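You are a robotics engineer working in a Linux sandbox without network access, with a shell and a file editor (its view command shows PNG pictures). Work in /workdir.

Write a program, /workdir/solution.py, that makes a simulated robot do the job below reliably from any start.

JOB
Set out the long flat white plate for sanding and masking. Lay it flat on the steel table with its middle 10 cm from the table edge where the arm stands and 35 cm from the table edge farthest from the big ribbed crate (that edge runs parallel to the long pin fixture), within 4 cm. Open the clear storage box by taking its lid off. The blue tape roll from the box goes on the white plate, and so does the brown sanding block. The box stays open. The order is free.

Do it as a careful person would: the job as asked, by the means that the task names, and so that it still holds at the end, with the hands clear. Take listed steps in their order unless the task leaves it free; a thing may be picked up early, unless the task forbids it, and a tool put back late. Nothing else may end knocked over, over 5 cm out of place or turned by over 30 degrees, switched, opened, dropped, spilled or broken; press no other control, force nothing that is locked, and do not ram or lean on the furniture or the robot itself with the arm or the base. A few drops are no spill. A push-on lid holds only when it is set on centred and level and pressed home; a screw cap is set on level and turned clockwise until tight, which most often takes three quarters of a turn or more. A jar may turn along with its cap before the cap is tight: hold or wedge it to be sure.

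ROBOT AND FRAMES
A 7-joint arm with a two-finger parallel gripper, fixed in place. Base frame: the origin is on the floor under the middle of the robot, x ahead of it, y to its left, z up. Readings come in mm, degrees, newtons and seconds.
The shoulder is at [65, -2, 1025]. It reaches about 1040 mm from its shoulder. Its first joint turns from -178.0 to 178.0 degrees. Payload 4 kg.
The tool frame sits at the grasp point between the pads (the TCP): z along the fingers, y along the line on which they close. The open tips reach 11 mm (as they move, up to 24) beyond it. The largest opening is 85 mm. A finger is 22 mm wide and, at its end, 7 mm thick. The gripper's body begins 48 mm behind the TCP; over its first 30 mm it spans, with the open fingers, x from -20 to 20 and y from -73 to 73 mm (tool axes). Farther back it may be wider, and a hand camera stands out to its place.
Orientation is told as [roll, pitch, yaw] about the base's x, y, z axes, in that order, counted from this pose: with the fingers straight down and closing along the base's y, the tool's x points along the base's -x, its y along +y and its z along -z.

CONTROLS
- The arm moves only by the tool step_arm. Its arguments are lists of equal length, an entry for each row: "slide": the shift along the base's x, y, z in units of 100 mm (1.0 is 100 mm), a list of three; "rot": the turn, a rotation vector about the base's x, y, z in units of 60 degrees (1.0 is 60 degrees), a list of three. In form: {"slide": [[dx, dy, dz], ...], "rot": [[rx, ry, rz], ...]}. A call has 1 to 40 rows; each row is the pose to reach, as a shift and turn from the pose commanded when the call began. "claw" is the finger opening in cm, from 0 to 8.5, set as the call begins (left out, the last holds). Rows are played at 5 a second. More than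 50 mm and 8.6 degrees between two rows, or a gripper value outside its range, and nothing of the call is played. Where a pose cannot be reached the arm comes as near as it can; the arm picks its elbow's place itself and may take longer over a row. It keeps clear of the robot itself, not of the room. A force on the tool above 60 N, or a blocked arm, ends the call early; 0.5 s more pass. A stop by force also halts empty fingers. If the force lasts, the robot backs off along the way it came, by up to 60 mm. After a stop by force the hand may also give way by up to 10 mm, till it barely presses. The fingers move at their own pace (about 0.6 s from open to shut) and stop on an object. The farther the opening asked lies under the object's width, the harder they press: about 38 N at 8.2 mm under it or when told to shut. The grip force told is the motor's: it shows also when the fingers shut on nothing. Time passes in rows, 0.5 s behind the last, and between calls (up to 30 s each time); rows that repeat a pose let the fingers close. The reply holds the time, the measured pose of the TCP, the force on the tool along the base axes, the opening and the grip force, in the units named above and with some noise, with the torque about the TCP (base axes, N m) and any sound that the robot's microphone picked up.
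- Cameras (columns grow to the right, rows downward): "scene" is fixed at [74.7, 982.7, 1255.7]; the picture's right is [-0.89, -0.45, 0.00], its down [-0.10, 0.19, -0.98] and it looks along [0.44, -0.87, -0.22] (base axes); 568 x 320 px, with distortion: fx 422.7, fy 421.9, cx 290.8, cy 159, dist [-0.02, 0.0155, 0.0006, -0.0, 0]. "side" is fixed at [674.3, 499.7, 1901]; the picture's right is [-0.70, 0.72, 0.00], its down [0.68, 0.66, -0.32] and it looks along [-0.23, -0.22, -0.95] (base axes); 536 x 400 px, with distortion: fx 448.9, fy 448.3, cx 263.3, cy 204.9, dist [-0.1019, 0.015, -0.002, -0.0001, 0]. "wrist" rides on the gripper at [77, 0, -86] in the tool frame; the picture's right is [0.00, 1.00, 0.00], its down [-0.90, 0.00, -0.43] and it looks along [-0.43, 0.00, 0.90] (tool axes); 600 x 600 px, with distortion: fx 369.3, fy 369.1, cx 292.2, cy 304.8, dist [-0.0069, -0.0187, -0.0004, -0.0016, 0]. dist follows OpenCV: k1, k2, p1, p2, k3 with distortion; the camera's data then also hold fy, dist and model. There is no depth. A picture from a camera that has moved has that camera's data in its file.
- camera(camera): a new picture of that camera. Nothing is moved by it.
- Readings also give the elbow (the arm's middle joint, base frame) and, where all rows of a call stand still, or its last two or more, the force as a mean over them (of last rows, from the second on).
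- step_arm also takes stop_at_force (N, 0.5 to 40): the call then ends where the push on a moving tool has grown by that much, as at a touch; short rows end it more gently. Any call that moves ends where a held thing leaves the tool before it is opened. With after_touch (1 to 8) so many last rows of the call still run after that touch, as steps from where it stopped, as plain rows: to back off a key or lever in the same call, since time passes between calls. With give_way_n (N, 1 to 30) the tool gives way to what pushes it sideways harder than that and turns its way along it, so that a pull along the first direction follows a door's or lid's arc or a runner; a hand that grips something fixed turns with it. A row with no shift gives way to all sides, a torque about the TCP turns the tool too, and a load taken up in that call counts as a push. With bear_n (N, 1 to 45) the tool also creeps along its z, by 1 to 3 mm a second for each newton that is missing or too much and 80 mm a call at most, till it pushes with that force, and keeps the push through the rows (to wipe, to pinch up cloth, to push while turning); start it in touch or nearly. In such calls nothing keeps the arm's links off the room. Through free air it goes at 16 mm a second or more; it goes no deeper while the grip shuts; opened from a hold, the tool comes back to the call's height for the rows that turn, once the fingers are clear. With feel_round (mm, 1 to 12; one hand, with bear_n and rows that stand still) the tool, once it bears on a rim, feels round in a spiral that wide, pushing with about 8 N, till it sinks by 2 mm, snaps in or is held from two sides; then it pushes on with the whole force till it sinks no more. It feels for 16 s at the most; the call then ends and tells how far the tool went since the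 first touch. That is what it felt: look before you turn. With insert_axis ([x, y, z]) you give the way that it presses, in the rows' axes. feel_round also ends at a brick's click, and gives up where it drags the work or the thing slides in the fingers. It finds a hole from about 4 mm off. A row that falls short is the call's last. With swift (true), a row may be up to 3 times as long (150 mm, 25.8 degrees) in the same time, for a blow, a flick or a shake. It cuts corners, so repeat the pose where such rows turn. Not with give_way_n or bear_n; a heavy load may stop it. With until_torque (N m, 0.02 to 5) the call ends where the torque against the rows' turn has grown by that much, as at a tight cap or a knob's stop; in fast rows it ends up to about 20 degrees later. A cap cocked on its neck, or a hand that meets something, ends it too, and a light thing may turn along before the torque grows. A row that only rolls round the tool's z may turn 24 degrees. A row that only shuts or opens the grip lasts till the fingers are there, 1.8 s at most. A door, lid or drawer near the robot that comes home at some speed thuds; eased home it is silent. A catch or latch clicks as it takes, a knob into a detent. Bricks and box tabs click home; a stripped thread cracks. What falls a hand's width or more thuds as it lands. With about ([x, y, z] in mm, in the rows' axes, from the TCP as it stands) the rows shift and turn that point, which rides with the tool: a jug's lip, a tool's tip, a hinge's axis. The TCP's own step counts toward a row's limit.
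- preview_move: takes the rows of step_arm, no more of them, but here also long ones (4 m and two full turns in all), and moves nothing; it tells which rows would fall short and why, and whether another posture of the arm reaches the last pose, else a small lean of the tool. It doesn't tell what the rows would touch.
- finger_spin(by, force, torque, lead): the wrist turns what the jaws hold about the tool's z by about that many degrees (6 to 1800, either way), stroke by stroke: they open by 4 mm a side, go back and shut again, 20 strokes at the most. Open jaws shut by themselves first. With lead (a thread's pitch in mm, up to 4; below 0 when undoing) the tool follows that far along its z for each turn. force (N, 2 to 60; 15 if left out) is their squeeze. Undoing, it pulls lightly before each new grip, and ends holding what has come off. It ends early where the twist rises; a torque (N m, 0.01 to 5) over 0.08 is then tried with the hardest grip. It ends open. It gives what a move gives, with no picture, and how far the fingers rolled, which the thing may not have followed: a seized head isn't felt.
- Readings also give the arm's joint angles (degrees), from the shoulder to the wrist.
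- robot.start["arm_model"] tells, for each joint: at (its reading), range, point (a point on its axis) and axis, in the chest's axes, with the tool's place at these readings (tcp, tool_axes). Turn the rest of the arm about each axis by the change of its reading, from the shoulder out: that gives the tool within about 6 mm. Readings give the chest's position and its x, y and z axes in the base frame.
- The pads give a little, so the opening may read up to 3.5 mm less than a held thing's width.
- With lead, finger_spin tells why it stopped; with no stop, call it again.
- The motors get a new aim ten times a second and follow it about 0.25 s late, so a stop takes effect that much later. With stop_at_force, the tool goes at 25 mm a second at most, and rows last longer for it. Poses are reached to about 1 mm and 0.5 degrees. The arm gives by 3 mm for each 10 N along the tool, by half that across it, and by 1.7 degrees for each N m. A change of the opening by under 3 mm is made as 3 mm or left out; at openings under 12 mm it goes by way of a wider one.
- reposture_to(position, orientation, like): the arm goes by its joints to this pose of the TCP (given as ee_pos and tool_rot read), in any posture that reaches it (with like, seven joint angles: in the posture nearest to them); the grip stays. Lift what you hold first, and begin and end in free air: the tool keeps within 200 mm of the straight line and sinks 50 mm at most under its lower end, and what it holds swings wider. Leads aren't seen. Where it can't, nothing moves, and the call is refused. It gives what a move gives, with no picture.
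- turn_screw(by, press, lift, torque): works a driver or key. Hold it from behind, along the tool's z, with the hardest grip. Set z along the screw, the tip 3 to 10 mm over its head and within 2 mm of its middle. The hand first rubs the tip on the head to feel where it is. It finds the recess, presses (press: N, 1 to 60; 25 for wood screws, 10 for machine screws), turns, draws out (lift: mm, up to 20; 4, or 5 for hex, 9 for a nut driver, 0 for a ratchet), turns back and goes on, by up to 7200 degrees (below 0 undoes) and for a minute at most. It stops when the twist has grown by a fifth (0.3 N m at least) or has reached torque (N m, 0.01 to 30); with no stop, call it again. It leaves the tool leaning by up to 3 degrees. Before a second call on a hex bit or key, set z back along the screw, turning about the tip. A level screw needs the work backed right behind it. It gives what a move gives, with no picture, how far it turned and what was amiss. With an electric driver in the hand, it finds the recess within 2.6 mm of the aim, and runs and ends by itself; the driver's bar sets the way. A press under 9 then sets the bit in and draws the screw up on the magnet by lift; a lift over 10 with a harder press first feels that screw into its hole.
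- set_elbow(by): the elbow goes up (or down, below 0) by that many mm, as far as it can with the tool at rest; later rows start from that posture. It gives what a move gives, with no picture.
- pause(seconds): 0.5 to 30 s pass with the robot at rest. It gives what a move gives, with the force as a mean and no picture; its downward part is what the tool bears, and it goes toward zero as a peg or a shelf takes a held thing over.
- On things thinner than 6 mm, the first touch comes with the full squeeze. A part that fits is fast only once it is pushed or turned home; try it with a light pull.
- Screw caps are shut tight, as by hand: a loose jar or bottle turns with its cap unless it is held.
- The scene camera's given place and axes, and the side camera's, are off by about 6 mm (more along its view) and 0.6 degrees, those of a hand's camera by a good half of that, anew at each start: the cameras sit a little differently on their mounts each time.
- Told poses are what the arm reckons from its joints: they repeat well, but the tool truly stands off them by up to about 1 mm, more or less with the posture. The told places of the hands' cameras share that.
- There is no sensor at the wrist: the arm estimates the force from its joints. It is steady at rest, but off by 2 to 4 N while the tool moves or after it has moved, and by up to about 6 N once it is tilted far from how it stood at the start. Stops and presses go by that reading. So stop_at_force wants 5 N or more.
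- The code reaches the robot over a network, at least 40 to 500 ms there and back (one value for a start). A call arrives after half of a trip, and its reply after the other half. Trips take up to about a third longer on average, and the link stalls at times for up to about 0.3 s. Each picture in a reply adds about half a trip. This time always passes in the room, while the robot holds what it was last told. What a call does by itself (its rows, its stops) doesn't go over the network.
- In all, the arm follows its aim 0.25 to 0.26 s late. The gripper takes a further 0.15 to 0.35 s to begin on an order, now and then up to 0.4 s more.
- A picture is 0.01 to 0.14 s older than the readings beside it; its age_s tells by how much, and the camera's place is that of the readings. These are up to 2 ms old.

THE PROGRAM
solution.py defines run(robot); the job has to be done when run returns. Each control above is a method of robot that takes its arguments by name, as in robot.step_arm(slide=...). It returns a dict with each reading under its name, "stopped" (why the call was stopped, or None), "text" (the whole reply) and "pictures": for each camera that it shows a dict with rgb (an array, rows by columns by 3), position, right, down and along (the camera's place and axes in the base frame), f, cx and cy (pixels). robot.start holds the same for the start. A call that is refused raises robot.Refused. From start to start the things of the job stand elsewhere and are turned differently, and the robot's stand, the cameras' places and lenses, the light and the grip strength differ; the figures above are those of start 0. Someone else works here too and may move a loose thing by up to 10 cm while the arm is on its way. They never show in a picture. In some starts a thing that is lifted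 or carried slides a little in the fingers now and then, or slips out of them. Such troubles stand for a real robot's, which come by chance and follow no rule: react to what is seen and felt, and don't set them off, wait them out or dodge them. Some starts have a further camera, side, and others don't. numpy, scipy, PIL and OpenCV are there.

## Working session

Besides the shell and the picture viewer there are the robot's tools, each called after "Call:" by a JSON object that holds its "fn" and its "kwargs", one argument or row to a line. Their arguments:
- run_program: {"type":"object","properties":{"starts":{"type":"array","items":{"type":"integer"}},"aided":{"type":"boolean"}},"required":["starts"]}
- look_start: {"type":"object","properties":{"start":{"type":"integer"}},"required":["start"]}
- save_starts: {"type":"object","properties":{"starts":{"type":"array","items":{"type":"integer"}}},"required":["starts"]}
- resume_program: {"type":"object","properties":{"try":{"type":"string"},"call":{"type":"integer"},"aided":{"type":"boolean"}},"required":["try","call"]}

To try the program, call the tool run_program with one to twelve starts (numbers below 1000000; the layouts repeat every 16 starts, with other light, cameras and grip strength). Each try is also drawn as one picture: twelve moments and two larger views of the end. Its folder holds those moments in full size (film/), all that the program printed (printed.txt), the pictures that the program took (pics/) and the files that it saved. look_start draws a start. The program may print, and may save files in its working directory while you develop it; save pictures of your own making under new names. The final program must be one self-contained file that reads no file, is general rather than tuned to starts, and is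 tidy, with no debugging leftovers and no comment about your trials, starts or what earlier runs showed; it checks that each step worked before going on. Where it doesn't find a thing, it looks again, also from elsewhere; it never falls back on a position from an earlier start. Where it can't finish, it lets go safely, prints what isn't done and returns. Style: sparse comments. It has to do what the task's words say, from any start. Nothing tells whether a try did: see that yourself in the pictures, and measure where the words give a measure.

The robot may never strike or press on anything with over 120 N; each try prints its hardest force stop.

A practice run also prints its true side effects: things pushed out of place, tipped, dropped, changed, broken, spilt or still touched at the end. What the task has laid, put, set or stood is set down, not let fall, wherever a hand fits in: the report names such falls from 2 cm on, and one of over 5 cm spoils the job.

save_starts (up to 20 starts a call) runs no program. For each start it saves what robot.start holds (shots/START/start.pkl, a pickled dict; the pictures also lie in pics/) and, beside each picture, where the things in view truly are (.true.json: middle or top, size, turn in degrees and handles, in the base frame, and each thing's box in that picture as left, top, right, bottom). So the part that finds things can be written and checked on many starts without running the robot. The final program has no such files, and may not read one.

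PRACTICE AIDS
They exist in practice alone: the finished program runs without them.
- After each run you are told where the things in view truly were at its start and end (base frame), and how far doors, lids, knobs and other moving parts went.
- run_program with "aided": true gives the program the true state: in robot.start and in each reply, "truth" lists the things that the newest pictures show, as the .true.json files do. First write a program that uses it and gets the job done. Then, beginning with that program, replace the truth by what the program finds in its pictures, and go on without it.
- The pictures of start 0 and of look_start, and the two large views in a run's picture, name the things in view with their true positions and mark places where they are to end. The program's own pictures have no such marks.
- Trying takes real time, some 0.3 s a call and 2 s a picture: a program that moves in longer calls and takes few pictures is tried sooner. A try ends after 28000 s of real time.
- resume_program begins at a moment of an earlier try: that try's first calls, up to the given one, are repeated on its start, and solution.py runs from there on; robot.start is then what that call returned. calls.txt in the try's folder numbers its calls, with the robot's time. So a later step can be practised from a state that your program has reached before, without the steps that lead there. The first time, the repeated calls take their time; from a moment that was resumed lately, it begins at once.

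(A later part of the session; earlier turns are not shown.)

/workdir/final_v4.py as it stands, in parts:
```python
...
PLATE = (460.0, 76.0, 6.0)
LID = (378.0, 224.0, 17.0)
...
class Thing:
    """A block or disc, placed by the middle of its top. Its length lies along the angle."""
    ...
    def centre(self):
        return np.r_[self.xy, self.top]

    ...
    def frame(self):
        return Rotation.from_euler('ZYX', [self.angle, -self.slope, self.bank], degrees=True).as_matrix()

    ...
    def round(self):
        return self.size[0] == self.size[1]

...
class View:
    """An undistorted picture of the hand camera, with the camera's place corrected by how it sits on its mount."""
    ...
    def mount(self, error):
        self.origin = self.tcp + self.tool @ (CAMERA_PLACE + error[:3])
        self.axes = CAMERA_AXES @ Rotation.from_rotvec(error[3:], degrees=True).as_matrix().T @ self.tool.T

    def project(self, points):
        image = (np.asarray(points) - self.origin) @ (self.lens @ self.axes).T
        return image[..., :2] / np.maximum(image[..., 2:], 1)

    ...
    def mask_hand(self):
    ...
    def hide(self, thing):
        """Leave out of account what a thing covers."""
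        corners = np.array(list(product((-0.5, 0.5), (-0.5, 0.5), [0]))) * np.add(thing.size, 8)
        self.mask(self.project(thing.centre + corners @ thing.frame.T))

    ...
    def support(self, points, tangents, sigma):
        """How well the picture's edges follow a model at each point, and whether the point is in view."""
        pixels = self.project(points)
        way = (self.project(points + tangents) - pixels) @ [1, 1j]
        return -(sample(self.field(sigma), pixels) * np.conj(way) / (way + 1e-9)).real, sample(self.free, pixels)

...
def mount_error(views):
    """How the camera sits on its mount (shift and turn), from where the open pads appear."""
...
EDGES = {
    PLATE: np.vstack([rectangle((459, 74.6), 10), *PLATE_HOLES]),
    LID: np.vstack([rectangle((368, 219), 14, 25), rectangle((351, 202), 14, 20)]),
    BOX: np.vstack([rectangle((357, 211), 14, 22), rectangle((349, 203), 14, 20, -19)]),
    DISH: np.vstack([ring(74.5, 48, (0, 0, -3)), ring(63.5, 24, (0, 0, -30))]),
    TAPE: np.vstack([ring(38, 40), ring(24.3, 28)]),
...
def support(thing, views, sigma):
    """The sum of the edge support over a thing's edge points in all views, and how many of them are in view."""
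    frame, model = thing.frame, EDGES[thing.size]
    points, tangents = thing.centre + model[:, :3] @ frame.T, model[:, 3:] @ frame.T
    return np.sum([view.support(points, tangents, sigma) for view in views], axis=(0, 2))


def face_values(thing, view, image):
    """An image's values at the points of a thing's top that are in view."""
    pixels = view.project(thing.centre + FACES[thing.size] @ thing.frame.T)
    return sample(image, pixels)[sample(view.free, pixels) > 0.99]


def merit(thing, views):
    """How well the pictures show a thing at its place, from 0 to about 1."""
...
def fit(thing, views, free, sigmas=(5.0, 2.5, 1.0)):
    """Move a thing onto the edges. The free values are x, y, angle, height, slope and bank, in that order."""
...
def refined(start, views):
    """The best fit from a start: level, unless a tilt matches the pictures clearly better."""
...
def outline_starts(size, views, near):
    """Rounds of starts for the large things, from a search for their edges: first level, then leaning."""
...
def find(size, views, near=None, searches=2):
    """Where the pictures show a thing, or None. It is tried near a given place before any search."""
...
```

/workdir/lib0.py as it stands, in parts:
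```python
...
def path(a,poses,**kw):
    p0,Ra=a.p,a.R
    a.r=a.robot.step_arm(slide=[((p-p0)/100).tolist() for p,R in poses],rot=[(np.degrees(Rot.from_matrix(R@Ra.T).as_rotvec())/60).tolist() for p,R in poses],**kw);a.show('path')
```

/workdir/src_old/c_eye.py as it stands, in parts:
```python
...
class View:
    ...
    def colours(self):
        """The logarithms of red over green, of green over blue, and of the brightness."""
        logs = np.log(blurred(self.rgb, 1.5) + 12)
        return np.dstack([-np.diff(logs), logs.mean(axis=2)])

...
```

Call:
{"fn": "run_program", "kwargs": {
  "starts": [520005,520006,520008,520011,520002,520001,520000,520009,520015,520013]
}}

```text
start 520005: the program ran to its end; ended at 291 s after 142 calls; force stops 0; side effects: none; picture: runs/063_start520005/film.png
truly, at the start (base frame, mm): flat white plate middle [638.0, 130.0, 1038.0], turned 180.0 degrees; bare table strip top [420.0, 295.0, 900.0], turned 180.0 degrees; clear storage box middle [660.0, 135.0, 963.0], turned -174.0 degrees; tape roll middle [669.0, 243.0, 990.0], turned 180.0 degrees; sanding block middle [378.0, 150.0, 933.0], turned 180.0 degrees; steel parts dish middle [378.0, 150.0, 921.0], turned 180.0 degrees; storage box lid middle [660.0, 135.0, 1026.0], turned -174.0 degrees; sealed pack of bushes middle [649.0, 242.0, 941.0], turned -174.0 degrees; sealed pack of bushes middle [660.0, 135.0, 947.0], turned -174.0 degrees; label roll middle [694.0, 54.0, 960.0], turned -174.0 degrees
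truly, at the end (base frame, mm): flat white plate middle [395.0, 556.0, 903.0], turned -89.0 degrees; bare table strip top [420.0, 295.0, 900.0], turned 180.0 degrees; clear storage box middle [662.0, 135.0, 963.0], turned -174.0 degrees; tape roll middle [395.0, 616.0, 918.0], turned -180.0 degrees; sanding block middle [397.0, 485.0, 921.0], turned -89.0 degrees; steel parts dish middle [378.0, 150.0, 921.0], turned -180.0 degrees; sealed pack of bushes middle [650.0, 241.0, 941.0], turned -174.0 degrees; storage box lid middle [677.0, 582.0, 908.0], turned -168.0 degrees
Interrupted: stopped in row 19: the held thing left the tool; the commanded pose is now the measured one
Done.

start 520006: the program ran to its end; ended at 263 s after 122 calls; force stops 0; side effects: none; picture: runs/063_start520006/film.png
truly, at the start (base frame, mm): flat white plate middle [620.0, 120.0, 1038.0], turned 180.0 degrees; bare table strip top [370.0, 245.0, 900.0], turned 180.0 degrees; clear storage box middle [642.0, 125.0, 963.0], turned -174.0 degrees; tape roll middle [651.0, 233.0, 990.0], turned 180.0 degrees; sanding block middle [360.0, 140.0, 933.0], turned 180.0 degrees; steel parts dish middle [360.0, 140.0, 921.0], turned 180.0 degrees; storage box lid middle [642.0, 125.0, 1026.0], turned -174.0 degrees; sealed pack of bushes middle [642.0, 125.0, 947.0], turned -174.0 degrees; sealed pack of bushes middle [631.0, 232.0, 941.0], turned -174.0 degrees; label roll middle [676.0, 44.0, 960.0], turned -174.0 degrees
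truly, at the end (base frame, mm): flat white plate middle [344.0, 501.0, 903.0], turned -90.0 degrees; bare table strip top [370.0, 245.0, 900.0], turned 180.0 degrees; clear storage box middle [643.0, 125.0, 963.0], turned -174.0 degrees; tape roll middle [344.0, 560.0, 918.0], turned -174.0 degrees; sanding block middle [344.0, 428.0, 921.0], turned -90.0 degrees; steel parts dish middle [360.0, 140.0, 921.0], turned -180.0 degrees; storage box lid middle [600.0, 564.0, 908.0], turned -180.0 degrees; sealed pack of bushes middle [631.0, 231.0, 941.0], turned -174.0 degrees; sealed pack of bushes middle [644.0, 125.0, 947.0], turned -174.0 degrees
Done.

start 520008: the program ran to its end; ended at 437 s after 159 calls; force stops 0; side effects: none; picture: runs/063_start520008/film.png
truly, at the start (base frame, mm): flat white plate middle [670.0, 61.0, 1038.0], turned 180.0 degrees; bare table strip top [420.0, 295.0, 900.0], turned 180.0 degrees; clear storage box middle [692.0, 66.0, 963.0], turned -174.0 degrees; tape roll middle [701.0, 174.0, 990.0], turned 180.0 degrees; sanding block middle [410.0, 81.0, 933.0], turned 180.0 degrees; steel parts dish middle [410.0, 81.0, 921.0], turned 180.0 degrees; storage box lid middle [692.0, 66.0, 1026.0], turned -174.0 degrees; sealed pack of bushes middle [692.0, 66.0, 947.0], turned -174.0 degrees; label roll middle [726.0, -15.0, 960.0], turned -174.0 degrees
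truly, at the end (base frame, mm): flat white plate middle [394.0, 554.0, 903.0], turned -90.0 degrees; bare table strip top [420.0, 295.0, 900.0], turned 180.0 degrees; clear storage box middle [693.0, 66.0, 963.0], turned -174.0 degrees; tape roll middle [395.0, 613.0, 918.0], turned -155.0 degrees; sanding block middle [397.0, 481.0, 921.0], turned -89.0 degrees; storage box lid middle [710.0, 508.0, 908.0], turned 180.0 degrees; steel parts dish middle [410.0, 81.0, 921.0], turned 180.0 degrees; sealed pack of bushes middle [681.0, 173.0, 941.0], turned -174.0 degrees
Interrupted: stopped in row 17: the held thing left the tool; the commanded pose is now the measured one
Done.

start 520011: the program ran to its end; ended at 328 s after 164 calls; force stops 0; side effects: none; picture: runs/063_start520011/film.png
truly, at the start (base frame, mm): flat white plate middle [671.0, 80.0, 1038.0], turned 180.0 degrees; bare table strip top [370.0, 245.0, 900.0], turned 180.0 degrees; clear storage box middle [693.0, 85.0, 963.0], turned -174.0 degrees; tape roll middle [702.0, 193.0, 990.0], turned 180.0 degrees; sanding block middle [411.0, 100.0, 933.0], turned 180.0 degrees; steel parts dish middle [411.0, 100.0, 921.0], turned 180.0 degrees; sealed pack of bushes middle [682.0, 192.0, 941.0], turned -174.0 degrees; storage box lid middle [693.0, 85.0, 1026.0], turned -174.0 degrees; sealed pack of bushes middle [693.0, 85.0, 947.0], turned -174.0 degrees
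truly, at the end (base frame, mm): flat white plate middle [341.0, 497.0, 903.0], turned -90.0 degrees; bare table strip top [370.0, 245.0, 900.0], turned 180.0 degrees; clear storage box middle [694.0, 85.0, 963.0], turned -174.0 degrees; tape roll middle [341.0, 554.0, 918.0], turned -179.0 degrees; sanding block middle [342.0, 422.0, 921.0], turned -90.0 degrees; steel parts dish middle [411.0, 100.0, 921.0], turned 180.0 degrees; storage box lid middle [608.0, 517.0, 908.0], turned 180.0 degrees; sealed pack of bushes middle [682.0, 192.0, 941.0], turned -174.0 degrees
Interrupted: stopped in row 9: the held thing left the tool; the commanded pose is now the measured one
Interrupted: stopped in row 8: the held thing left the tool; the commanded pose is now the measured one
Done.

start 520002: the program ran to its end; ended at 270 s after 127 calls; force stops 0; side effects: none; picture: runs/063_start520002/film.png
truly, at the start (base frame, mm): flat white plate middle [620.0, 282.0, 1038.0], turned 180.0 degrees; bare table strip top [370.0, 295.0, 900.0], turned 180.0 degrees; clear storage box middle [642.0, 287.0, 963.0], turned -174.0 degrees; tape roll middle [651.0, 395.0, 990.0], turned 180.0 degrees; sanding block middle [360.0, 302.0, 933.0], turned 180.0 degrees; steel parts dish middle [360.0, 302.0, 921.0], turned 180.0 degrees; storage box lid middle [642.0, 287.0, 1026.0], turned -174.0 degrees; label roll middle [676.0, 206.0, 960.0], turned -174.0 degrees; sealed pack of bushes middle [642.0, 287.0, 947.0], turned -174.0 degrees
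truly, at the end (base frame, mm): flat white plate middle [342.0, 547.0, 903.0], turned -55.0 degrees; bare table strip top [370.0, 295.0, 900.0], turned 180.0 degrees; clear storage box middle [643.0, 287.0, 963.0], turned -174.0 degrees; tape roll middle [311.0, 593.0, 918.0], turned -172.0 degrees; sanding block middle [385.0, 484.0, 921.0], turned -55.0 degrees; steel parts dish middle [360.0, 302.0, 921.0], turned 180.0 degrees; sealed pack of bushes middle [631.0, 394.0, 941.0], turned -174.0 degrees; sealed pack of bushes middle [643.0, 287.0, 947.0], turned -174.0 degrees; storage box lid middle [537.0, 699.0, 908.0], turned -160.0 degrees; label roll middle [676.0, 206.0, 961.0], turned -174.0 degrees
Done.

start 520001: the program ran to its end; ended at 333 s after 148 calls; force stops 0; side effects: none; picture: runs/063_start520001/film.png
truly, at the start (base frame, mm): flat white plate middle [620.0, 232.0, 1038.0], turned 180.0 degrees; bare table strip top [370.0, 295.0, 900.0], turned 180.0 degrees; clear storage box middle [642.0, 237.0, 963.0], turned -174.0 degrees; tape roll middle [651.0, 345.0, 990.0], turned 180.0 degrees; sanding block middle [360.0, 252.0, 933.0], turned 180.0 degrees; steel parts dish middle [360.0, 252.0, 921.0], turned 180.0 degrees; storage box lid middle [642.0, 237.0, 1026.0], turned -174.0 degrees; sealed pack of bushes middle [642.0, 237.0, 947.0], turned -174.0 degrees; sealed pack of bushes middle [631.0, 344.0, 941.0], turned -174.0 degrees; label roll middle [676.0, 156.0, 960.0], turned -174.0 degrees
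truly, at the end (base frame, mm): flat white plate middle [343.0, 550.0, 903.0], turned -60.0 degrees; bare table strip top [370.0, 295.0, 900.0], turned 180.0 degrees; clear storage box middle [641.0, 237.0, 963.0], turned -175.0 degrees; tape roll middle [316.0, 601.0, 918.0], turned -171.0 degrees; sanding block middle [382.0, 485.0, 921.0], turned -60.0 degrees; steel parts dish middle [360.0, 252.0, 921.0], turned 180.0 degrees; sealed pack of bushes middle [630.0, 344.0, 941.0], turned -174.0 degrees; storage box lid middle [568.0, 653.0, 908.0], turned -170.0 degrees; sealed pack of bushes middle [641.0, 237.0, 947.0], turned -174.0 degrees
Interrupted: stopped in row 14: the held thing left the tool; the commanded pose is now the measured one
Done.

start 520000: the program ran to its end; ended at 258 s after 122 calls; force stops 0; side effects: none; picture: runs/063_start520000/film.png
truly, at the start (base frame, mm): flat white plate middle [620.0, 206.0, 1038.0], turned 180.0 degrees; bare table strip top [370.0, 245.0, 900.0], turned 180.0 degrees; clear storage box middle [642.0, 211.0, 963.0], turned -174.0 degrees; tape roll middle [651.0, 319.0, 990.0], turned 180.0 degrees; sanding block middle [360.0, 226.0, 933.0], turned 180.0 degrees; steel parts dish middle [360.0, 226.0, 921.0], turned 180.0 degrees; storage box lid middle [642.0, 211.0, 1026.0], turned -174.0 degrees; sealed pack of bushes middle [642.0, 211.0, 947.0], turned -174.0 degrees; sealed pack of bushes middle [631.0, 318.0, 941.0], turned -174.0 degrees
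truly, at the end (base frame, mm): flat white plate middle [343.0, 496.0, 903.0], turned -115.0 degrees; clear storage box middle [642.0, 211.0, 963.0], turned -174.0 degrees; tape roll middle [367.0, 548.0, 918.0], turned -179.0 degrees; sanding block middle [312.0, 428.0, 921.0], turned -115.0 degrees; steel parts dish middle [360.0, 226.0, 921.0], turned -180.0 degrees; sealed pack of bushes middle [631.0, 318.0, 941.0], turned -174.0 degrees; sealed pack of bushes middle [643.0, 211.0, 947.0], turned -174.0 degrees
Done.

start 520009: the program ran to its end; ended at 249 s after 122 calls; force stops 0; side effects: none; picture: runs/063_start520009/film.png
truly, at the start (base frame, mm): flat white plate middle [620.0, 255.0, 1038.0], turned 180.0 degrees; bare table strip top [370.0, 345.0, 900.0], turned 180.0 degrees; clear storage box middle [642.0, 260.0, 963.0], turned -174.0 degrees; tape roll middle [651.0, 368.0, 990.0], turned 180.0 degrees; sanding block middle [360.0, 275.0, 933.0], turned 180.0 degrees; steel parts dish middle [360.0, 275.0, 921.0], turned 180.0 degrees; storage box lid middle [642.0, 260.0, 1026.0], turned -174.0 degrees
truly, at the end (base frame, mm): flat white plate middle [342.0, 602.0, 903.0], turned -89.0 degrees; bare table strip top [370.0, 345.0, 900.0], turned 180.0 degrees; clear storage box middle [643.0, 260.0, 963.0], turned -174.0 degrees; tape roll middle [342.0, 659.0, 918.0], turned -170.0 degrees; sanding block middle [342.0, 527.0, 921.0], turned -89.0 degrees; steel parts dish middle [360.0, 275.0, 921.0], turned 180.0 degrees; sealed pack of bushes middle [631.0, 367.0, 941.0], turned -174.0 degrees; storage box lid middle [587.0, 695.0, 908.0], turned -160.0 degrees; sealed pack of bushes middle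 [643.0, 260.0, 947.0], turned -174.0 degrees
Done.

start 520015: the program ran to its end; ended at 273 s after 122 calls; force stops 0; side effects: none; picture: runs/063_start520015/film.png
truly, at the start (base frame, mm): flat white plate middle [620.0, 194.0, 1038.0], turned 180.0 degrees; bare table strip top [370.0, 245.0, 900.0], turned 180.0 degrees; clear storage box middle [642.0, 199.0, 963.0], turned -174.0 degrees; tape roll middle [651.0, 307.0, 990.0], turned 180.0 degrees; sanding block middle [360.0, 214.0, 933.0], turned 180.0 degrees; steel parts dish middle [360.0, 214.0, 921.0], turned 180.0 degrees
truly, at the end (base frame, mm): flat white plate middle [344.0, 500.0, 903.0], turned -115.0 degrees; bare table strip top [370.0, 245.0, 900.0], turned 180.0 degrees; clear storage box middle [642.0, 199.0, 963.0], turned -174.0 degrees; tape roll middle [369.0, 552.0, 918.0], turned -176.0 degrees; sanding block middle [314.0, 431.0, 921.0], turned -115.0 degrees; steel parts dish middle [360.0, 214.0, 921.0], turned 180.0 degrees; sealed pack of bushes middle [631.0, 306.0, 941.0], turned -174.0 degrees; sealed pack of bushes middle [643.0, 199.0, 947.0], turned -174.0 degrees
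Done.

start 520013: the program ran to its end; ended at 288 s after 128 calls; force stops 0; side effects: none; picture: runs/063_start520013/film.png
truly, at the start (base frame, mm): flat white plate middle [620.0, 189.0, 1038.0], turned 180.0 degrees; bare table strip top [370.0, 295.0, 900.0], turned 180.0 degrees; clear storage box middle [642.0, 194.0, 963.0], turned -174.0 degrees; tape roll middle [651.0, 302.0, 990.0], turned 180.0 degrees; sanding block middle [360.0, 209.0, 933.0], turned 180.0 degrees; steel parts dish middle [360.0, 209.0, 921.0], turned 180.0 degrees; storage box lid middle [642.0, 194.0, 1026.0], turned -174.0 degrees; label roll middle [676.0, 113.0, 960.0], turned -174.0 degrees; sealed pack of bushes middle [642.0, 194.0, 947.0], turned -174.0 degrees
truly, at the end (base frame, mm): flat white plate middle [340.0, 551.0, 903.0], turned -90.0 degrees; bare table strip top [370.0, 295.0, 900.0], turned 180.0 degrees; clear storage box middle [643.0, 194.0, 963.0], turned -174.0 degrees; tape roll middle [340.0, 610.0, 918.0], turned -171.0 degrees; sanding block middle [340.0, 476.0, 921.0], turned -90.0 degrees; steel parts dish middle [360.0, 208.0, 921.0], turned 180.0 degrees
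Done.
```

```bash
cd /workdir && python3 - <<'E'
from PIL import Image
import glob
ims=[]
for s in (520000,520015,520013,520008):
    fs=sorted(glob.glob(f'runs/063_start{s}/film/*.png'))
    ims.append([Image.open(f).convert('RGB').resize((426,240)) for f in (fs[6],fs[8],fs[-1])])
W=Image.new('RGB',(426*3,240*4))
for r,row in enumerate(ims):
    for c,i in enumerate(row): W.paste(i,(426*c,240*r))
W.save('v/end63.png')
E
cat > t14.py <<'E'
import json,numpy as np,glob
from PIL import Image
exec(open('final_v4.py').read())
out=[]
for s in (520000,520015,520013):
    fs=sorted(glob.glob(f'runs/063_start{s}/pics/*_wrist.png'))
    out.append(Image.open(fs[-3]).convert('RGB').resize((426,426)))
W=Image.new('RGB',(426*3,426))
for c,i in enumerate(out): W.paste(i,(426*c,0))
W.save('v/lid63.png')
E
python3 t14.py
```

```text
(no output)
```

View /workdir/v/end63.png

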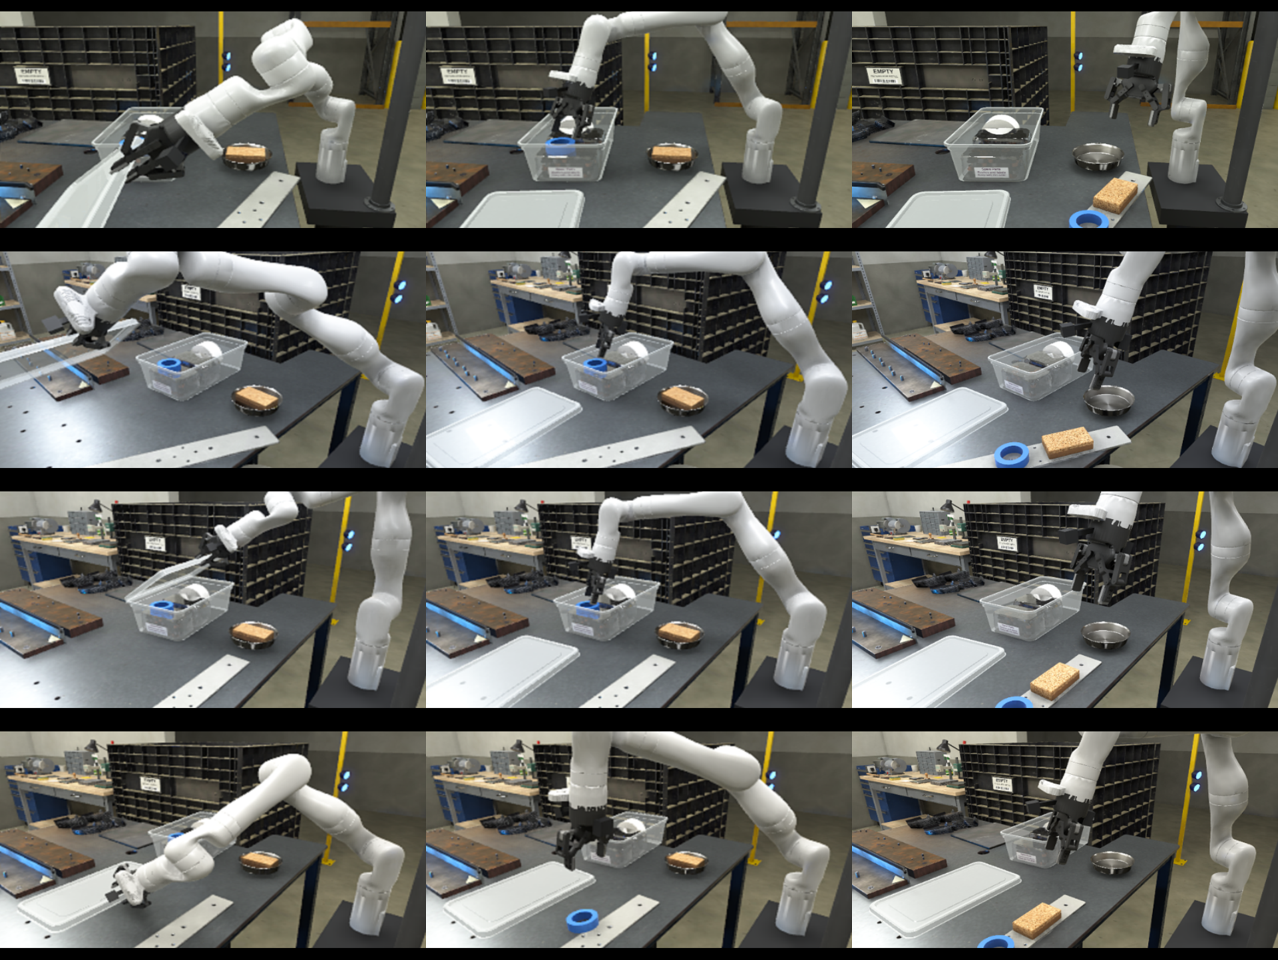

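View /workdir/v/lid63.png

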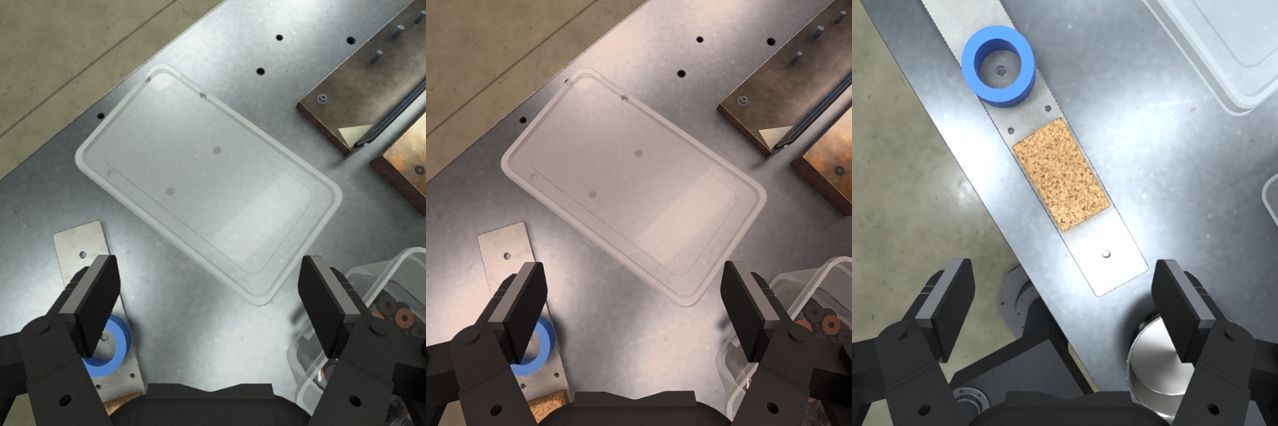

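Call:
{"fn": "run_program", "kwargs": {
  "starts": [520003,520004,520007,520010,520012,520014]
}}

```text
start 520003: the program ran to its end; ended at 282 s after 119 calls; force stops 0; side effects: none; picture: runs/064_start520003/film.png
truly, at the start (base frame, mm): flat white plate middle [664.0, 180.0, 1038.0], turned 180.0 degrees; bare table strip top [370.0, 345.0, 900.0], turned 180.0 degrees; clear storage box middle [686.0, 185.0, 963.0], turned -174.0 degrees; tape roll middle [695.0, 293.0, 990.0], turned 180.0 degrees; sanding block middle [404.0, 200.0, 933.0], turned 180.0 degrees; steel parts dish middle [404.0, 200.0, 921.0], turned 180.0 degrees; storage box lid middle [686.0, 185.0, 1026.0], turned -174.0 degrees; label roll middle [720.0, 104.0, 960.0], turned -174.0 degrees; sealed pack of bushes middle [686.0, 185.0, 947.0], turned -174.0 degrees
truly, at the end (base frame, mm): flat white plate middle [343.0, 598.0, 903.0], turned -90.0 degrees; bare table strip top [370.0, 345.0, 900.0], turned 180.0 degrees; clear storage box middle [687.0, 185.0, 963.0], turned -174.0 degrees; tape roll middle [345.0, 656.0, 918.0], turned -170.0 degrees; sanding block middle [344.0, 523.0, 921.0], turned -89.0 degrees; storage box lid middle [551.0, 620.0, 908.0], turned 18.0 degrees; steel parts dish middle [404.0, 200.0, 921.0], turned 180.0 degrees; sealed pack of bushes middle [675.0, 292.0, 941.0], turned -174.0 degrees
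Interrupted: stopped in row 6: the held thing left the tool; the commanded pose is now the measured one
Done.

start 520004: the program ran to its end; ended at 425 s after 175 calls; force stops 0; side effects: none; picture: runs/064_start520004/film.png
truly, at the start (base frame, mm): flat white plate middle [620.0, 55.0, 1038.0], turned 180.0 degrees; bare table strip top [370.0, 295.0, 900.0], turned 180.0 degrees; clear storage box middle [642.0, 60.0, 963.0], turned -174.0 degrees; tape roll middle [651.0, 168.0, 990.0], turned 180.0 degrees; sanding block middle [360.0, 75.0, 933.0], turned 180.0 degrees; steel parts dish middle [360.0, 75.0, 921.0], turned 180.0 degrees; storage box lid middle [642.0, 60.0, 1026.0], turned -174.0 degrees; sealed pack of bushes middle [642.0, 60.0, 947.0], turned -174.0 degrees; sealed pack of bushes middle [631.0, 167.0, 941.0], turned -174.0 degrees; label roll middle [676.0, -21.0, 960.0], turned -174.0 degrees
truly, at the end (base frame, mm): flat white plate middle [340.0, 548.0, 903.0], turned -89.0 degrees; bare table strip top [370.0, 295.0, 900.0], turned 180.0 degrees; clear storage box middle [643.0, 60.0, 963.0], turned -174.0 degrees; tape roll middle [340.0, 605.0, 918.0], turned -171.0 degrees; sanding block middle [342.0, 471.0, 921.0], turned -89.0 degrees; storage box lid middle [655.0, 501.0, 908.0], turned -180.0 degrees; steel parts dish middle [360.0, 75.0, 921.0], turned 180.0 degrees; sealed pack of bushes middle [631.0, 167.0, 941.0], turned -174.0 degrees
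Interrupted: stopped in row 9: the held thing left the tool; the commanded pose is now the measured one
Interrupted: stopped in row 15: the held thing left the tool; the commanded pose is now the measured one
Done.

start 520007: the program ran to its end; ended at 611 s after 248 calls; force stops 0; side effects: none; picture: runs/064_start520007/film.png
truly, at the start (base frame, mm): flat white plate middle [567.0, 180.0, 1038.0], turned 180.0 degrees; bare table strip top [370.0, 345.0, 900.0], turned 180.0 degrees; clear storage box middle [589.0, 185.0, 963.0], turned -174.0 degrees; tape roll middle [598.0, 293.0, 990.0], turned 180.0 degrees; sanding block middle [307.0, 200.0, 933.0], turned 180.0 degrees; storage box lid middle [589.0, 185.0, 1026.0], turned -174.0 degrees; steel parts dish middle [307.0, 200.0, 921.0], turned 180.0 degrees; label roll middle [623.0, 104.0, 960.0], turned -174.0 degrees; sealed pack of bushes middle [589.0, 185.0, 947.0], turned -174.0 degrees; sealed pack of bushes middle [578.0, 292.0, 941.0], turned -174.0 degrees
truly, at the end (base frame, mm): flat white plate middle [567.0, 180.0, 1038.0], turned 180.0 degrees; bare table strip top [370.0, 345.0, 900.0], turned 180.0 degrees; clear storage box middle [589.0, 185.0, 963.0], turned -174.0 degrees; tape roll middle [598.0, 293.0, 990.0], turned 180.0 degrees; sanding block middle [307.0, 200.0, 933.0], turned 180.0 degrees
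Interrupted: the lid was not found
Interrupted: the lid was not found
Interrupted: the lid was not found
Interrupted: the lid was not found
Interrupted: the lid was not found
Interrupted: the lid was not found
Interrupted: the lid was not found
Interrupted: the lid was not found
Not done: laying the plate out; taking the lid off; putting the tape roll on the plate; putting the sanding block on the plate

start 520010: the program ran to its end; ended at 284 s after 128 calls; force stops 0; side effects: none; picture: runs/064_start520010/film.png
truly, at the start (base frame, mm): flat white plate middle [738.0, 130.0, 1038.0], turned 180.0 degrees; bare table strip top [420.0, 295.0, 900.0], turned 180.0 degrees; clear storage box middle [760.0, 135.0, 963.0], turned -174.0 degrees; tape roll middle [769.0, 243.0, 990.0], turned 180.0 degrees; sanding block middle [478.0, 150.0, 933.0], turned 180.0 degrees; steel parts dish middle [478.0, 150.0, 921.0], turned 180.0 degrees; storage box lid middle [760.0, 135.0, 1026.0], turned -174.0 degrees
truly, at the end (base frame, mm): flat white plate middle [390.0, 548.0, 903.0], turned -91.0 degrees; bare table strip top [420.0, 295.0, 900.0], turned 180.0 degrees; clear storage box middle [761.0, 135.0, 963.0], turned -174.0 degrees; tape roll middle [391.0, 604.0, 918.0], turned -176.0 degrees; sanding block middle [389.0, 473.0, 921.0], turned -90.0 degrees; steel parts dish middle [478.0, 149.0, 921.0], turned -180.0 degrees; storage box lid middle [646.0, 566.0, 908.0], turned 180.0 degrees
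Done.

start 520012: the program ran to its end; ended at 286 s after 128 calls; force stops 0; side effects: none; picture: runs/064_start520012/film.png
truly, at the start (base frame, mm): flat white plate middle [620.0, 215.0, 1038.0], turned 180.0 degrees; bare table strip top [370.0, 345.0, 900.0], turned 180.0 degrees; clear storage box middle [642.0, 220.0, 963.0], turned -174.0 degrees; tape roll middle [651.0, 328.0, 990.0], turned 180.0 degrees; sanding block middle [360.0, 235.0, 933.0], turned 180.0 degrees; steel parts dish middle [360.0, 235.0, 921.0], turned 180.0 degrees; storage box lid middle [642.0, 220.0, 1026.0], turned -174.0 degrees; label roll middle [676.0, 139.0, 960.0], turned -174.0 degrees; sealed pack of bushes middle [642.0, 220.0, 947.0], turned -174.0 degrees; sealed pack of bushes middle [631.0, 327.0, 941.0], turned -174.0 degrees
truly, at the end (base frame, mm): flat white plate middle [343.0, 599.0, 903.0], turned -90.0 degrees; bare table strip top [370.0, 345.0, 900.0], turned 180.0 degrees; clear storage box middle [643.0, 220.0, 963.0], turned -174.0 degrees; tape roll middle [344.0, 654.0, 918.0], turned -177.0 degrees; sanding block middle [343.0, 524.0, 921.0], turned -90.0 degrees; steel parts dish middle [360.0, 235.0, 921.0], turned 180.0 degrees
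Done.

start 520014: the program ran to its end; ended at 243 s after 122 calls; force stops 0; side effects: none; picture: runs/064_start520014/film.png
truly, at the start (base frame, mm): flat white plate middle [620.0, 47.0, 1038.0], turned 180.0 degrees; bare table strip top [370.0, 245.0, 900.0], turned 180.0 degrees; clear storage box middle [642.0, 52.0, 963.0], turned -174.0 degrees; tape roll middle [651.0, 160.0, 990.0], turned 180.0 degrees; sanding block middle [360.0, 67.0, 933.0], turned 180.0 degrees; steel parts dish middle [360.0, 67.0, 921.0], turned 180.0 degrees
truly, at the end (base frame, mm): flat white plate middle [343.0, 499.0, 903.0], turned -90.0 degrees; bare table strip top [370.0, 245.0, 900.0], turned 180.0 degrees; clear storage box middle [642.0, 52.0, 963.0], turned -174.0 degrees; tape roll middle [344.0, 556.0, 918.0], turned -177.0 degrees; sanding block middle [344.0, 424.0, 921.0], turned -90.0 degrees; storage box lid middle [607.0, 490.0, 908.0], turned -180.0 degrees; steel parts dish middle [360.0, 67.0, 921.0], turned 180.0 degrees; sealed pack of bushes middle [631.0, 159.0, 941.0], turned -174.0 degrees
Done.
```

```bash
cd /workdir && cmp solution.py final_v4.py && grep -nE "open\(|truth|import |print\(|#" solution.py | cut -c1-150; python3 - <<'E'
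import ast,re
s=open('/workdir/solution.py').read(); t=ast.parse(s)
names=[n.name for n in ast.walk(t) if isinstance(n,(ast.FunctionDef,ast.ClassDef))]
names+=[x.id for n in t.body if isinstance(n,ast.Assign) for tg in n.targets for x in ast.walk(tg) if isinstance(x,ast.Name)]
names+=[a.asname or a.name for n in t.body if isinstance(n,(ast.Import,ast.ImportFrom)) for a in n.names]
print('unused:',[n for n in set(names) if len(re.findall(r'\b'+re.escape(n)+r'\b',s))<2])
E
```

```text
6:from contextlib import suppress
7:from dataclasses import dataclass, replace
8:from functools import cache
9:from itertools import chain, islice, product
10:from typing import NamedTuple
12:import cv2
13:import numpy as np
14:from scipy.ndimage import map_coordinates
15:from scipy.optimize import minimize
16:from scipy.spatial.transform import Rotation
19:TABLE = (570.0, 960.0, 0.0)  # the part of the top that is free of fixtures
20:GOAL = (100.0, 350.0)  # from the near edge and from the edge farthest from the crate
29:LID_OVERHANG = 11.0  # beyond the box's wall
316:CAMERA_AXES = np.array([[0, 1, 0], [-0.9028, 0, -0.43], [-0.43, 0, 0.9028]])  # right, down, along
317:# Edges of the open right pad in the tool frame: start, end, and the way from dark to light.
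361:        self.colours = np.dstack([-np.diff(logs), logs.mean(axis=2)])  # red to green, green to blue, brightness
510:# The merit from which a find counts, and that from which no better one is looked for.
535:    if thing.size == LID:  # nothing looks dark through it
678:HAND_OUTLINE = ((151.0, 150.0, 0.0), 30.0)  # of its wide parts, and how far above a load's bottom they begin
679:PITCH = 36.0  # of the fingers and the lid between them, below the horizontal
680:GAP = 56.0  # between the rim and a lid that lies too far back on the box: room for a finger
681:LEANING = 12.0  # the tilt beyond which the lid no longer lies on the rim
706:    hook: float  # between the fingers and the lid as they take hold
707:    side: int  # of the camera
708:    along: float = 0.0  # from the middle of the edge
774:    # Looking
820:    # Room
906:    # Carrying the plate, the tape and the block
993:        if thing.size == PLATE:  # the tips grow longer as they close
1018:    # The lid
1092:    # Pushing what has fallen
1131:        if thing.size == PLATE:  # only its middle needs room
1139:    # The steps: each looks first, and returns True if it finds nothing to do
1163:                if self.things[BOX].distance(lid.xy) > 40:  # it leans against the outside of the box
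1176:    # Keeping order
1212:                print(f'Interrupted: {trouble}')
1239:    print('Not done: ' + '; '.join(undone) if undone else 'Done.')
unused: ['__post_init__']
```

```bash
cd /workdir && cat > t15.py <<'E'
import json,numpy as np,glob,sys
from PIL import Image
exec(open(sys.argv[1]).read())
D='runs/064_start520007/pics/'
names=sorted(int(f[-14:-11]) for f in glob.glob(D+'*_wrist.json') if len(f)==len(D)+14)[1:9]
def load(n):
    p=D+'%03d_wrist'%n
    d=json.load(open(p+'.json')); d['rgb']=np.array(Image.open(p+'.png').convert('RGB')); return View(d,85.)
vs=[load(n) for n in names]
e=mount_error(vs[:4]); print(names,e.round(2))
neutral=np.median([v.colours[:300,:,:2] for v in vs[:4]],axis=(0,1,2))
for v in vs: v.mount(e); v.mask_hand(); v.neutral=neutral
p=find(PLATE,vs[:4],searches=1); print(p)
for v in vs: v.hide(p)
true=Thing(np.array([589.,185]),1035,96,LID)
for V in (vs[:4],vs):
    f=fit(true,V,4); t,c=support(f,V,1.0)
    print('true fit',f.centre.round(),round(f.angle),'support',round(t/c,2),'merit',round(merit(f,V),2))
    for s in next(outline_starts(LID,V,None)):
        r=refined(s,V); t,c=support(r,V,1.0); print('  ',s.centre.round(),s.angle,'->',r.centre.round(),round(r.angle),round(r.tilt),round(t/c,2),round(merit(r,V),2))
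for v in vs:
    sh=face_values(f,v,v.colours[...,2]); t,c=support(f,[v],1.0)
    print(len(sh), round(t/max(c,1),2), len(sh) and (np.mean(sh<np.median(sh)-0.3).round(2), np.percentile(sh,[5,25,50,75,95]).round(2)))
W=Image.new('RGB',(1200,800))
for i,v in enumerate(vs[:6]):
    im=v.rgb.astype(np.uint8).copy()
    for q in v.project(f.centre+EDGES[LID][::4,:3]@f.frame.T): cv2.circle(im,tuple(int(x) for x in q),1,(255,0,0),-1)
    W.paste(Image.fromarray(im).resize((400,400)),(i%3*400,i//3*400))
W.save('v/f7.png')
E
python3 t15.py final_v4.py
```

```text
[8, 11, 15, 19, 23, 27, 30, 34] [ 5.69 -2.24 -4.35 -0.14  0.05  0.02]
Thing(xy=array([ 943.84621202, -219.81341194]), top=np.float64(901.680216024406), angle=np.float64(-0.04478695254493215), size=(460.0, 76.0, 6.0), slope=np.float64(-0.4834160124272339), bank=np.float64(9.621601220282356))
true fit [ 589.  184. 1037.] 96 support 0.11 merit 0.11
   [1008.  524.  917.] 0 -> [1010.  529.  911.] 1 0 0.74 0.22
   [1004.  536.  917.] 9 -> [1052.  585.  828.] 1 0 0.83 0.25
   [ 832. -108. 1035.] 0 -> [ 860. -110. 1023.] 0 0 0.49 0.24
   [ 872. -112. 1035.] 3 -> [ 876. -114.  991.] -1 0 0.5 0.38
true fit [ 591.  183. 1036.] 96 support 0.14 merit 0.14
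   [1008.  528.  917.] 3 -> [1003.  519.  924.] 2 0 0.57 0.17
   [ 944.  456. 1035.] 3 -> [ 955.  463. 1023.] 4 0 0.47 0.14
   [1000.  536.  917.] 12 -> [1059.  590.  815.] 0 0 0.58 0.17
   [1016.  536.  917.] 174 -> [1004.  520.  923.] 182 0 0.57 0.17
42 -0.0 (np.float64(0.0), array([5.58, 5.58, 5.59, 5.59, 5.59]))
738 0.16 (np.float64(0.0), array([5.58, 5.59, 5.59, 5.59, 5.59]))
930 0.08 (np.float64(0.0), array([5.58, 5.59, 5.59, 5.59, 5.59]))
849 0.05 (np.float64(0.0), array([5.58, 5.59, 5.59, 5.59, 5.59]))
197 0.31 (np.float64(0.0), array([5.58, 5.58, 5.59, 5.59, 5.59]))
361 0.28 (np.float64(0.01), array([5.55, 5.58, 5.59, 5.59, 5.59]))
51 0.25 (np.float64(0.06), array([5.24, 5.59, 5.59, 5.59, 5.59]))
0 0.0 0
```

View /workdir/v/f7.png

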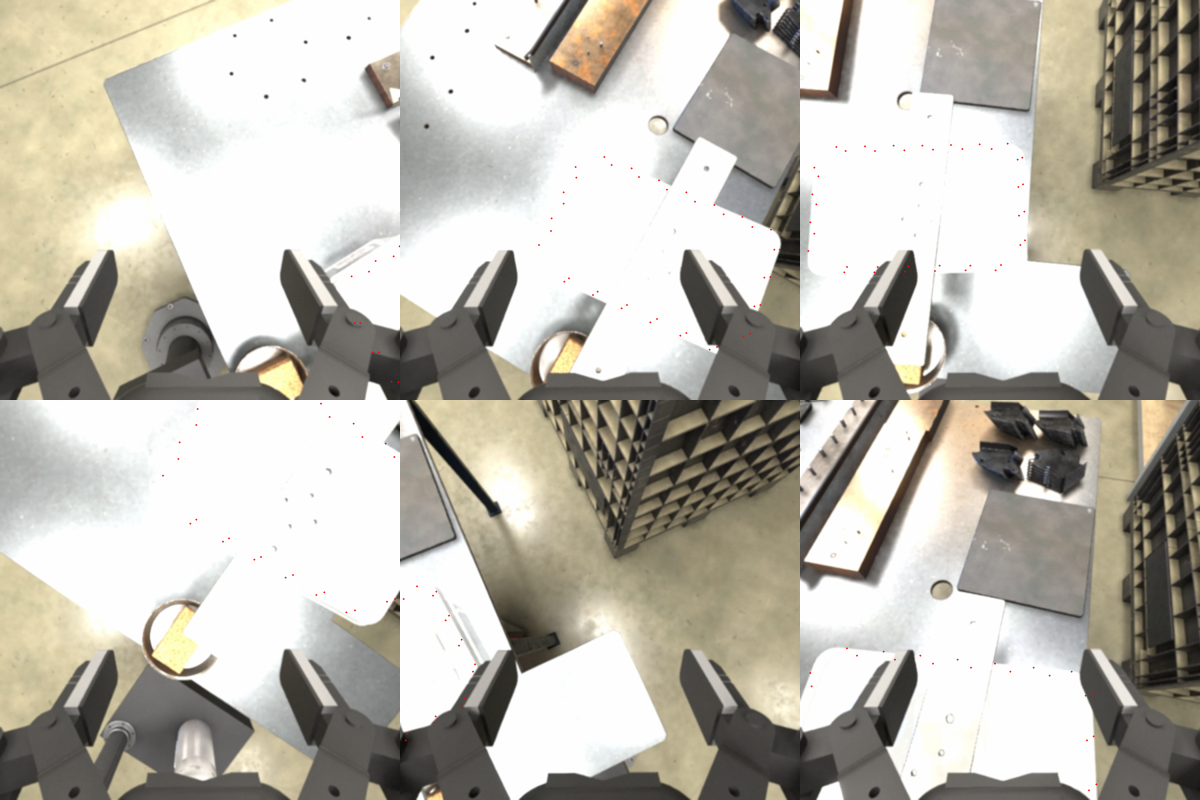

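```bash
cd /workdir && cat > t16.py <<'E'
import glob,numpy as np,re
from PIL import Image
rows={}
for d in sorted(glob.glob('runs/*_start*')):
    n=int(d.split('start')[1]); p=d+'/pics/000_wrist.png'
    fs=sorted(glob.glob(d+'/pics/*_wrist.png'))
    if len(fs)<5 or int(d[5:8])<25 or n in rows: continue
    sat=lambda f,r=None:(np.array(Image.open(f).convert('RGB'))[:r].min(axis=2)>=250).mean()
    rows[n]=(np.mean([sat(f,400) for f in fs[1:5]]),sat(fs[0],400),sat(d+'/pics/000_scene.png'),np.median([np.median(np.array(Image.open(f).convert('L'))[:400]) for f in fs[1:5]]),d)
print(len(rows))
for n,r in sorted(rows.items(),key=lambda x:-x[1][0])[:12]: print(n,np.round(r[:4],2),r[4])
print(np.percentile([r[3] for r in rows.values()],[0,5,25,50,75,95,100]))
d='runs/064_start520007/pics/'
W=Image.new('RGB',(1300,400))
W.paste(Image.open(d+'000_scene.png'),(0,0)); W.paste(Image.open(d+'000_wrist.png').resize((330,330)),(570,0))
import os
if os.path.exists(d+'000_side.png'): W.paste(Image.open(d+'000_side.png').resize((400,300)),(900,0))
W.crop((0,0,1300,335)).save('v/f7b.png')
E
python3 t16.py; cat runs/064_start520007/pics/008_wrist.json | tr -d ' \n' | cut -c1-600
```

```text
110
520007 [  0.5    0.38   0.   248.  ] runs/064_start520007
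520004 [1.30e-01 8.00e-02 0.00e+00 1.75e+02] runs/064_start520004
520010 [1.000e-01 6.000e-02 1.000e-02 1.625e+02] runs/064_start520010
133 [9.0e-02 3.0e-02 0.0e+00 1.7e+02] runs/025_start133
322 [8.000e-02 5.000e-02 0.000e+00 1.625e+02] runs/037_start322
323 [8.00e-02 8.00e-02 2.00e-02 1.73e+02] runs/037_start323
981323 [7.00e-02 4.00e-02 0.00e+00 1.75e+02] runs/046_start981323
8 [7.000e-02 1.000e-02 0.000e+00 1.625e+02] runs/028_start8
520013 [7.00e-02 5.00e-02 0.00e+00 1.66e+02] runs/063_start520013
13932 [7.000e-02 5.000e-02 1.000e-02 1.615e+02] runs/039_start13932
11 [7.00e-02 9.00e-02 0.00e+00 1.73e+02] runs/056_start11
321 [6.00e-02 3.00e-02 0.00e+00 1.57e+02] runs/037_start321
[120.    128.625 143.    149.    156.5   168.875 248.   ]
{"position":[295.0,529.4,1443.4],"right":[0.9122,-0.4097,0.0019],"down":[-0.407,-0.9066,-0.1119],"along":[0.0475,0.1013,-0.9938],"f":369.3,"cx":292.2,"cy":304.8,"fy":369.1,"dist":[-0.0069,-0.0187,-0.0004,-0.0016,0],"model":"radial","age_s":0.031}
```

View /workdir/v/f7b.png

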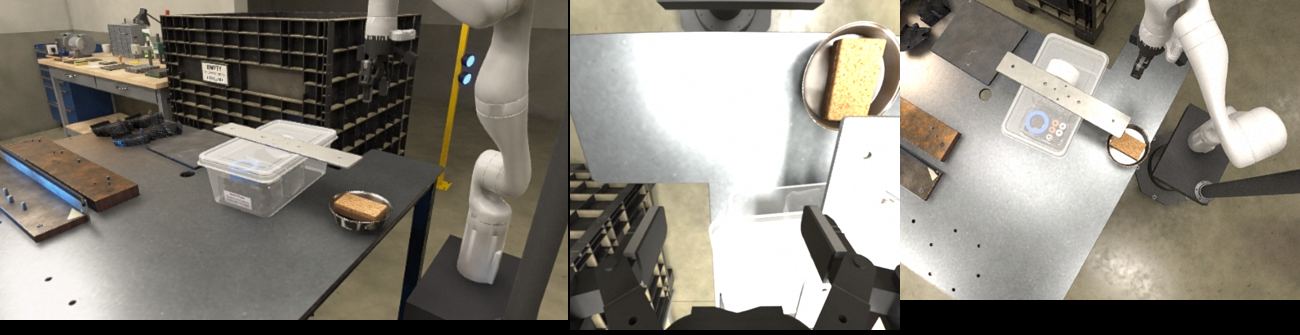

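Call:
{"fn": "save_starts", "kwargs": {
  "starts": [600007,600023,600039,600055,600071,600087,600103,600119,600135,600151,600167,600183,600199,600215,600231,600247,600263,600279,600295,520007]
}}

```text
shots/600007: start.pkl, pics/000_scene.true.json, pics/000_wrist.true.json, pics/000_side.true.json
shots/600023: start.pkl, pics/000_scene.true.json, pics/000_wrist.true.json, pics/000_side.true.json
shots/600039: start.pkl, pics/000_scene.true.json, pics/000_wrist.true.json, pics/000_side.true.json
shots/600055: start.pkl, pics/000_scene.true.json, pics/000_wrist.true.json, pics/000_side.true.json
shots/600071: start.pkl, pics/000_scene.true.json, pics/000_wrist.true.json, pics/000_side.true.json
shots/600087: start.pkl, pics/000_scene.true.json, pics/000_wrist.true.json, pics/000_side.true.json
shots/600103: start.pkl, pics/000_scene.true.json, pics/000_wrist.true.json, pics/000_side.true.json
shots/600119: start.pkl, pics/000_scene.true.json, pics/000_wrist.true.json, pics/000_side.true.json
shots/600135: start.pkl, pics/000_scene.true.json, pics/000_wrist.true.json, pics/000_side.true.json
shots/600151: start.pkl, pics/000_scene.true.json, pics/000_wrist.true.json, pics/000_side.true.json
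shots/600167: start.pkl, pics/000_scene.true.json, pics/000_wrist.true.json, pics/000_side.true.json
shots/600183: start.pkl, pics/000_scene.true.json, pics/000_wrist.true.json, pics/000_side.true.json
shots/600199: start.pkl, pics/000_scene.true.json, pics/000_wrist.true.json, pics/000_side.true.json
shots/600215: start.pkl, pics/000_scene.true.json, pics/000_wrist.true.json, pics/000_side.true.json
shots/600231: start.pkl, pics/000_scene.true.json, pics/000_wrist.true.json, pics/000_side.true.json
shots/600247: start.pkl, pics/000_scene.true.json, pics/000_wrist.true.json, pics/000_side.true.json
shots/600263: start.pkl, pics/000_scene.true.json, pics/000_wrist.true.json, pics/000_side.true.json
shots/600279: start.pkl, pics/000_scene.true.json, pics/000_wrist.true.json, pics/000_side.true.json
shots/600295: start.pkl, pics/000_scene.true.json, pics/000_wrist.true.json, pics/000_side.true.json
shots/520007: start.pkl, pics/000_scene.true.json, pics/000_wrist.true.json, pics/000_side.true.json
```

```bash
cd /workdir && python3 - <<'E'
from PIL import Image
import numpy as np
d='runs/064_start520007/pics/'
W=Image.new('L',(1350,450))
for i,n in enumerate((11,15,19)):
    a=np.array(Image.open(d+'%03d_wrist.png'%n).convert('RGB')).astype(float)
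    print(n,[np.percentile(a[280:330,250:350,c],[1,25,50,75,99]) for c in range(3)])
    g=np.log(1+(255-a).mean(axis=2)); g=255-(g/np.log(80)).clip(0,1)*255
    W.paste(Image.fromarray(g.astype(np.uint8)).resize((450,450),Image.LANCZOS),(450*i,0))
W.save('v/f7c.png')
E
```

```text
11 [array([252., 254., 255., 255., 255.]), array([253., 254., 255., 255., 255.]), array([252., 254., 255., 255., 255.])]
15 [array([168., 254., 255., 255., 255.]), array([161., 254., 255., 255., 255.]), array([139., 254., 255., 255., 255.])]
19 [array([ 98., 218., 254., 255., 255.]), array([ 84.99, 213.  , 254.  , 255.  , 255.  ]), array([ 70.99, 200.  , 254.  , 255.  , 255.  ])]
```

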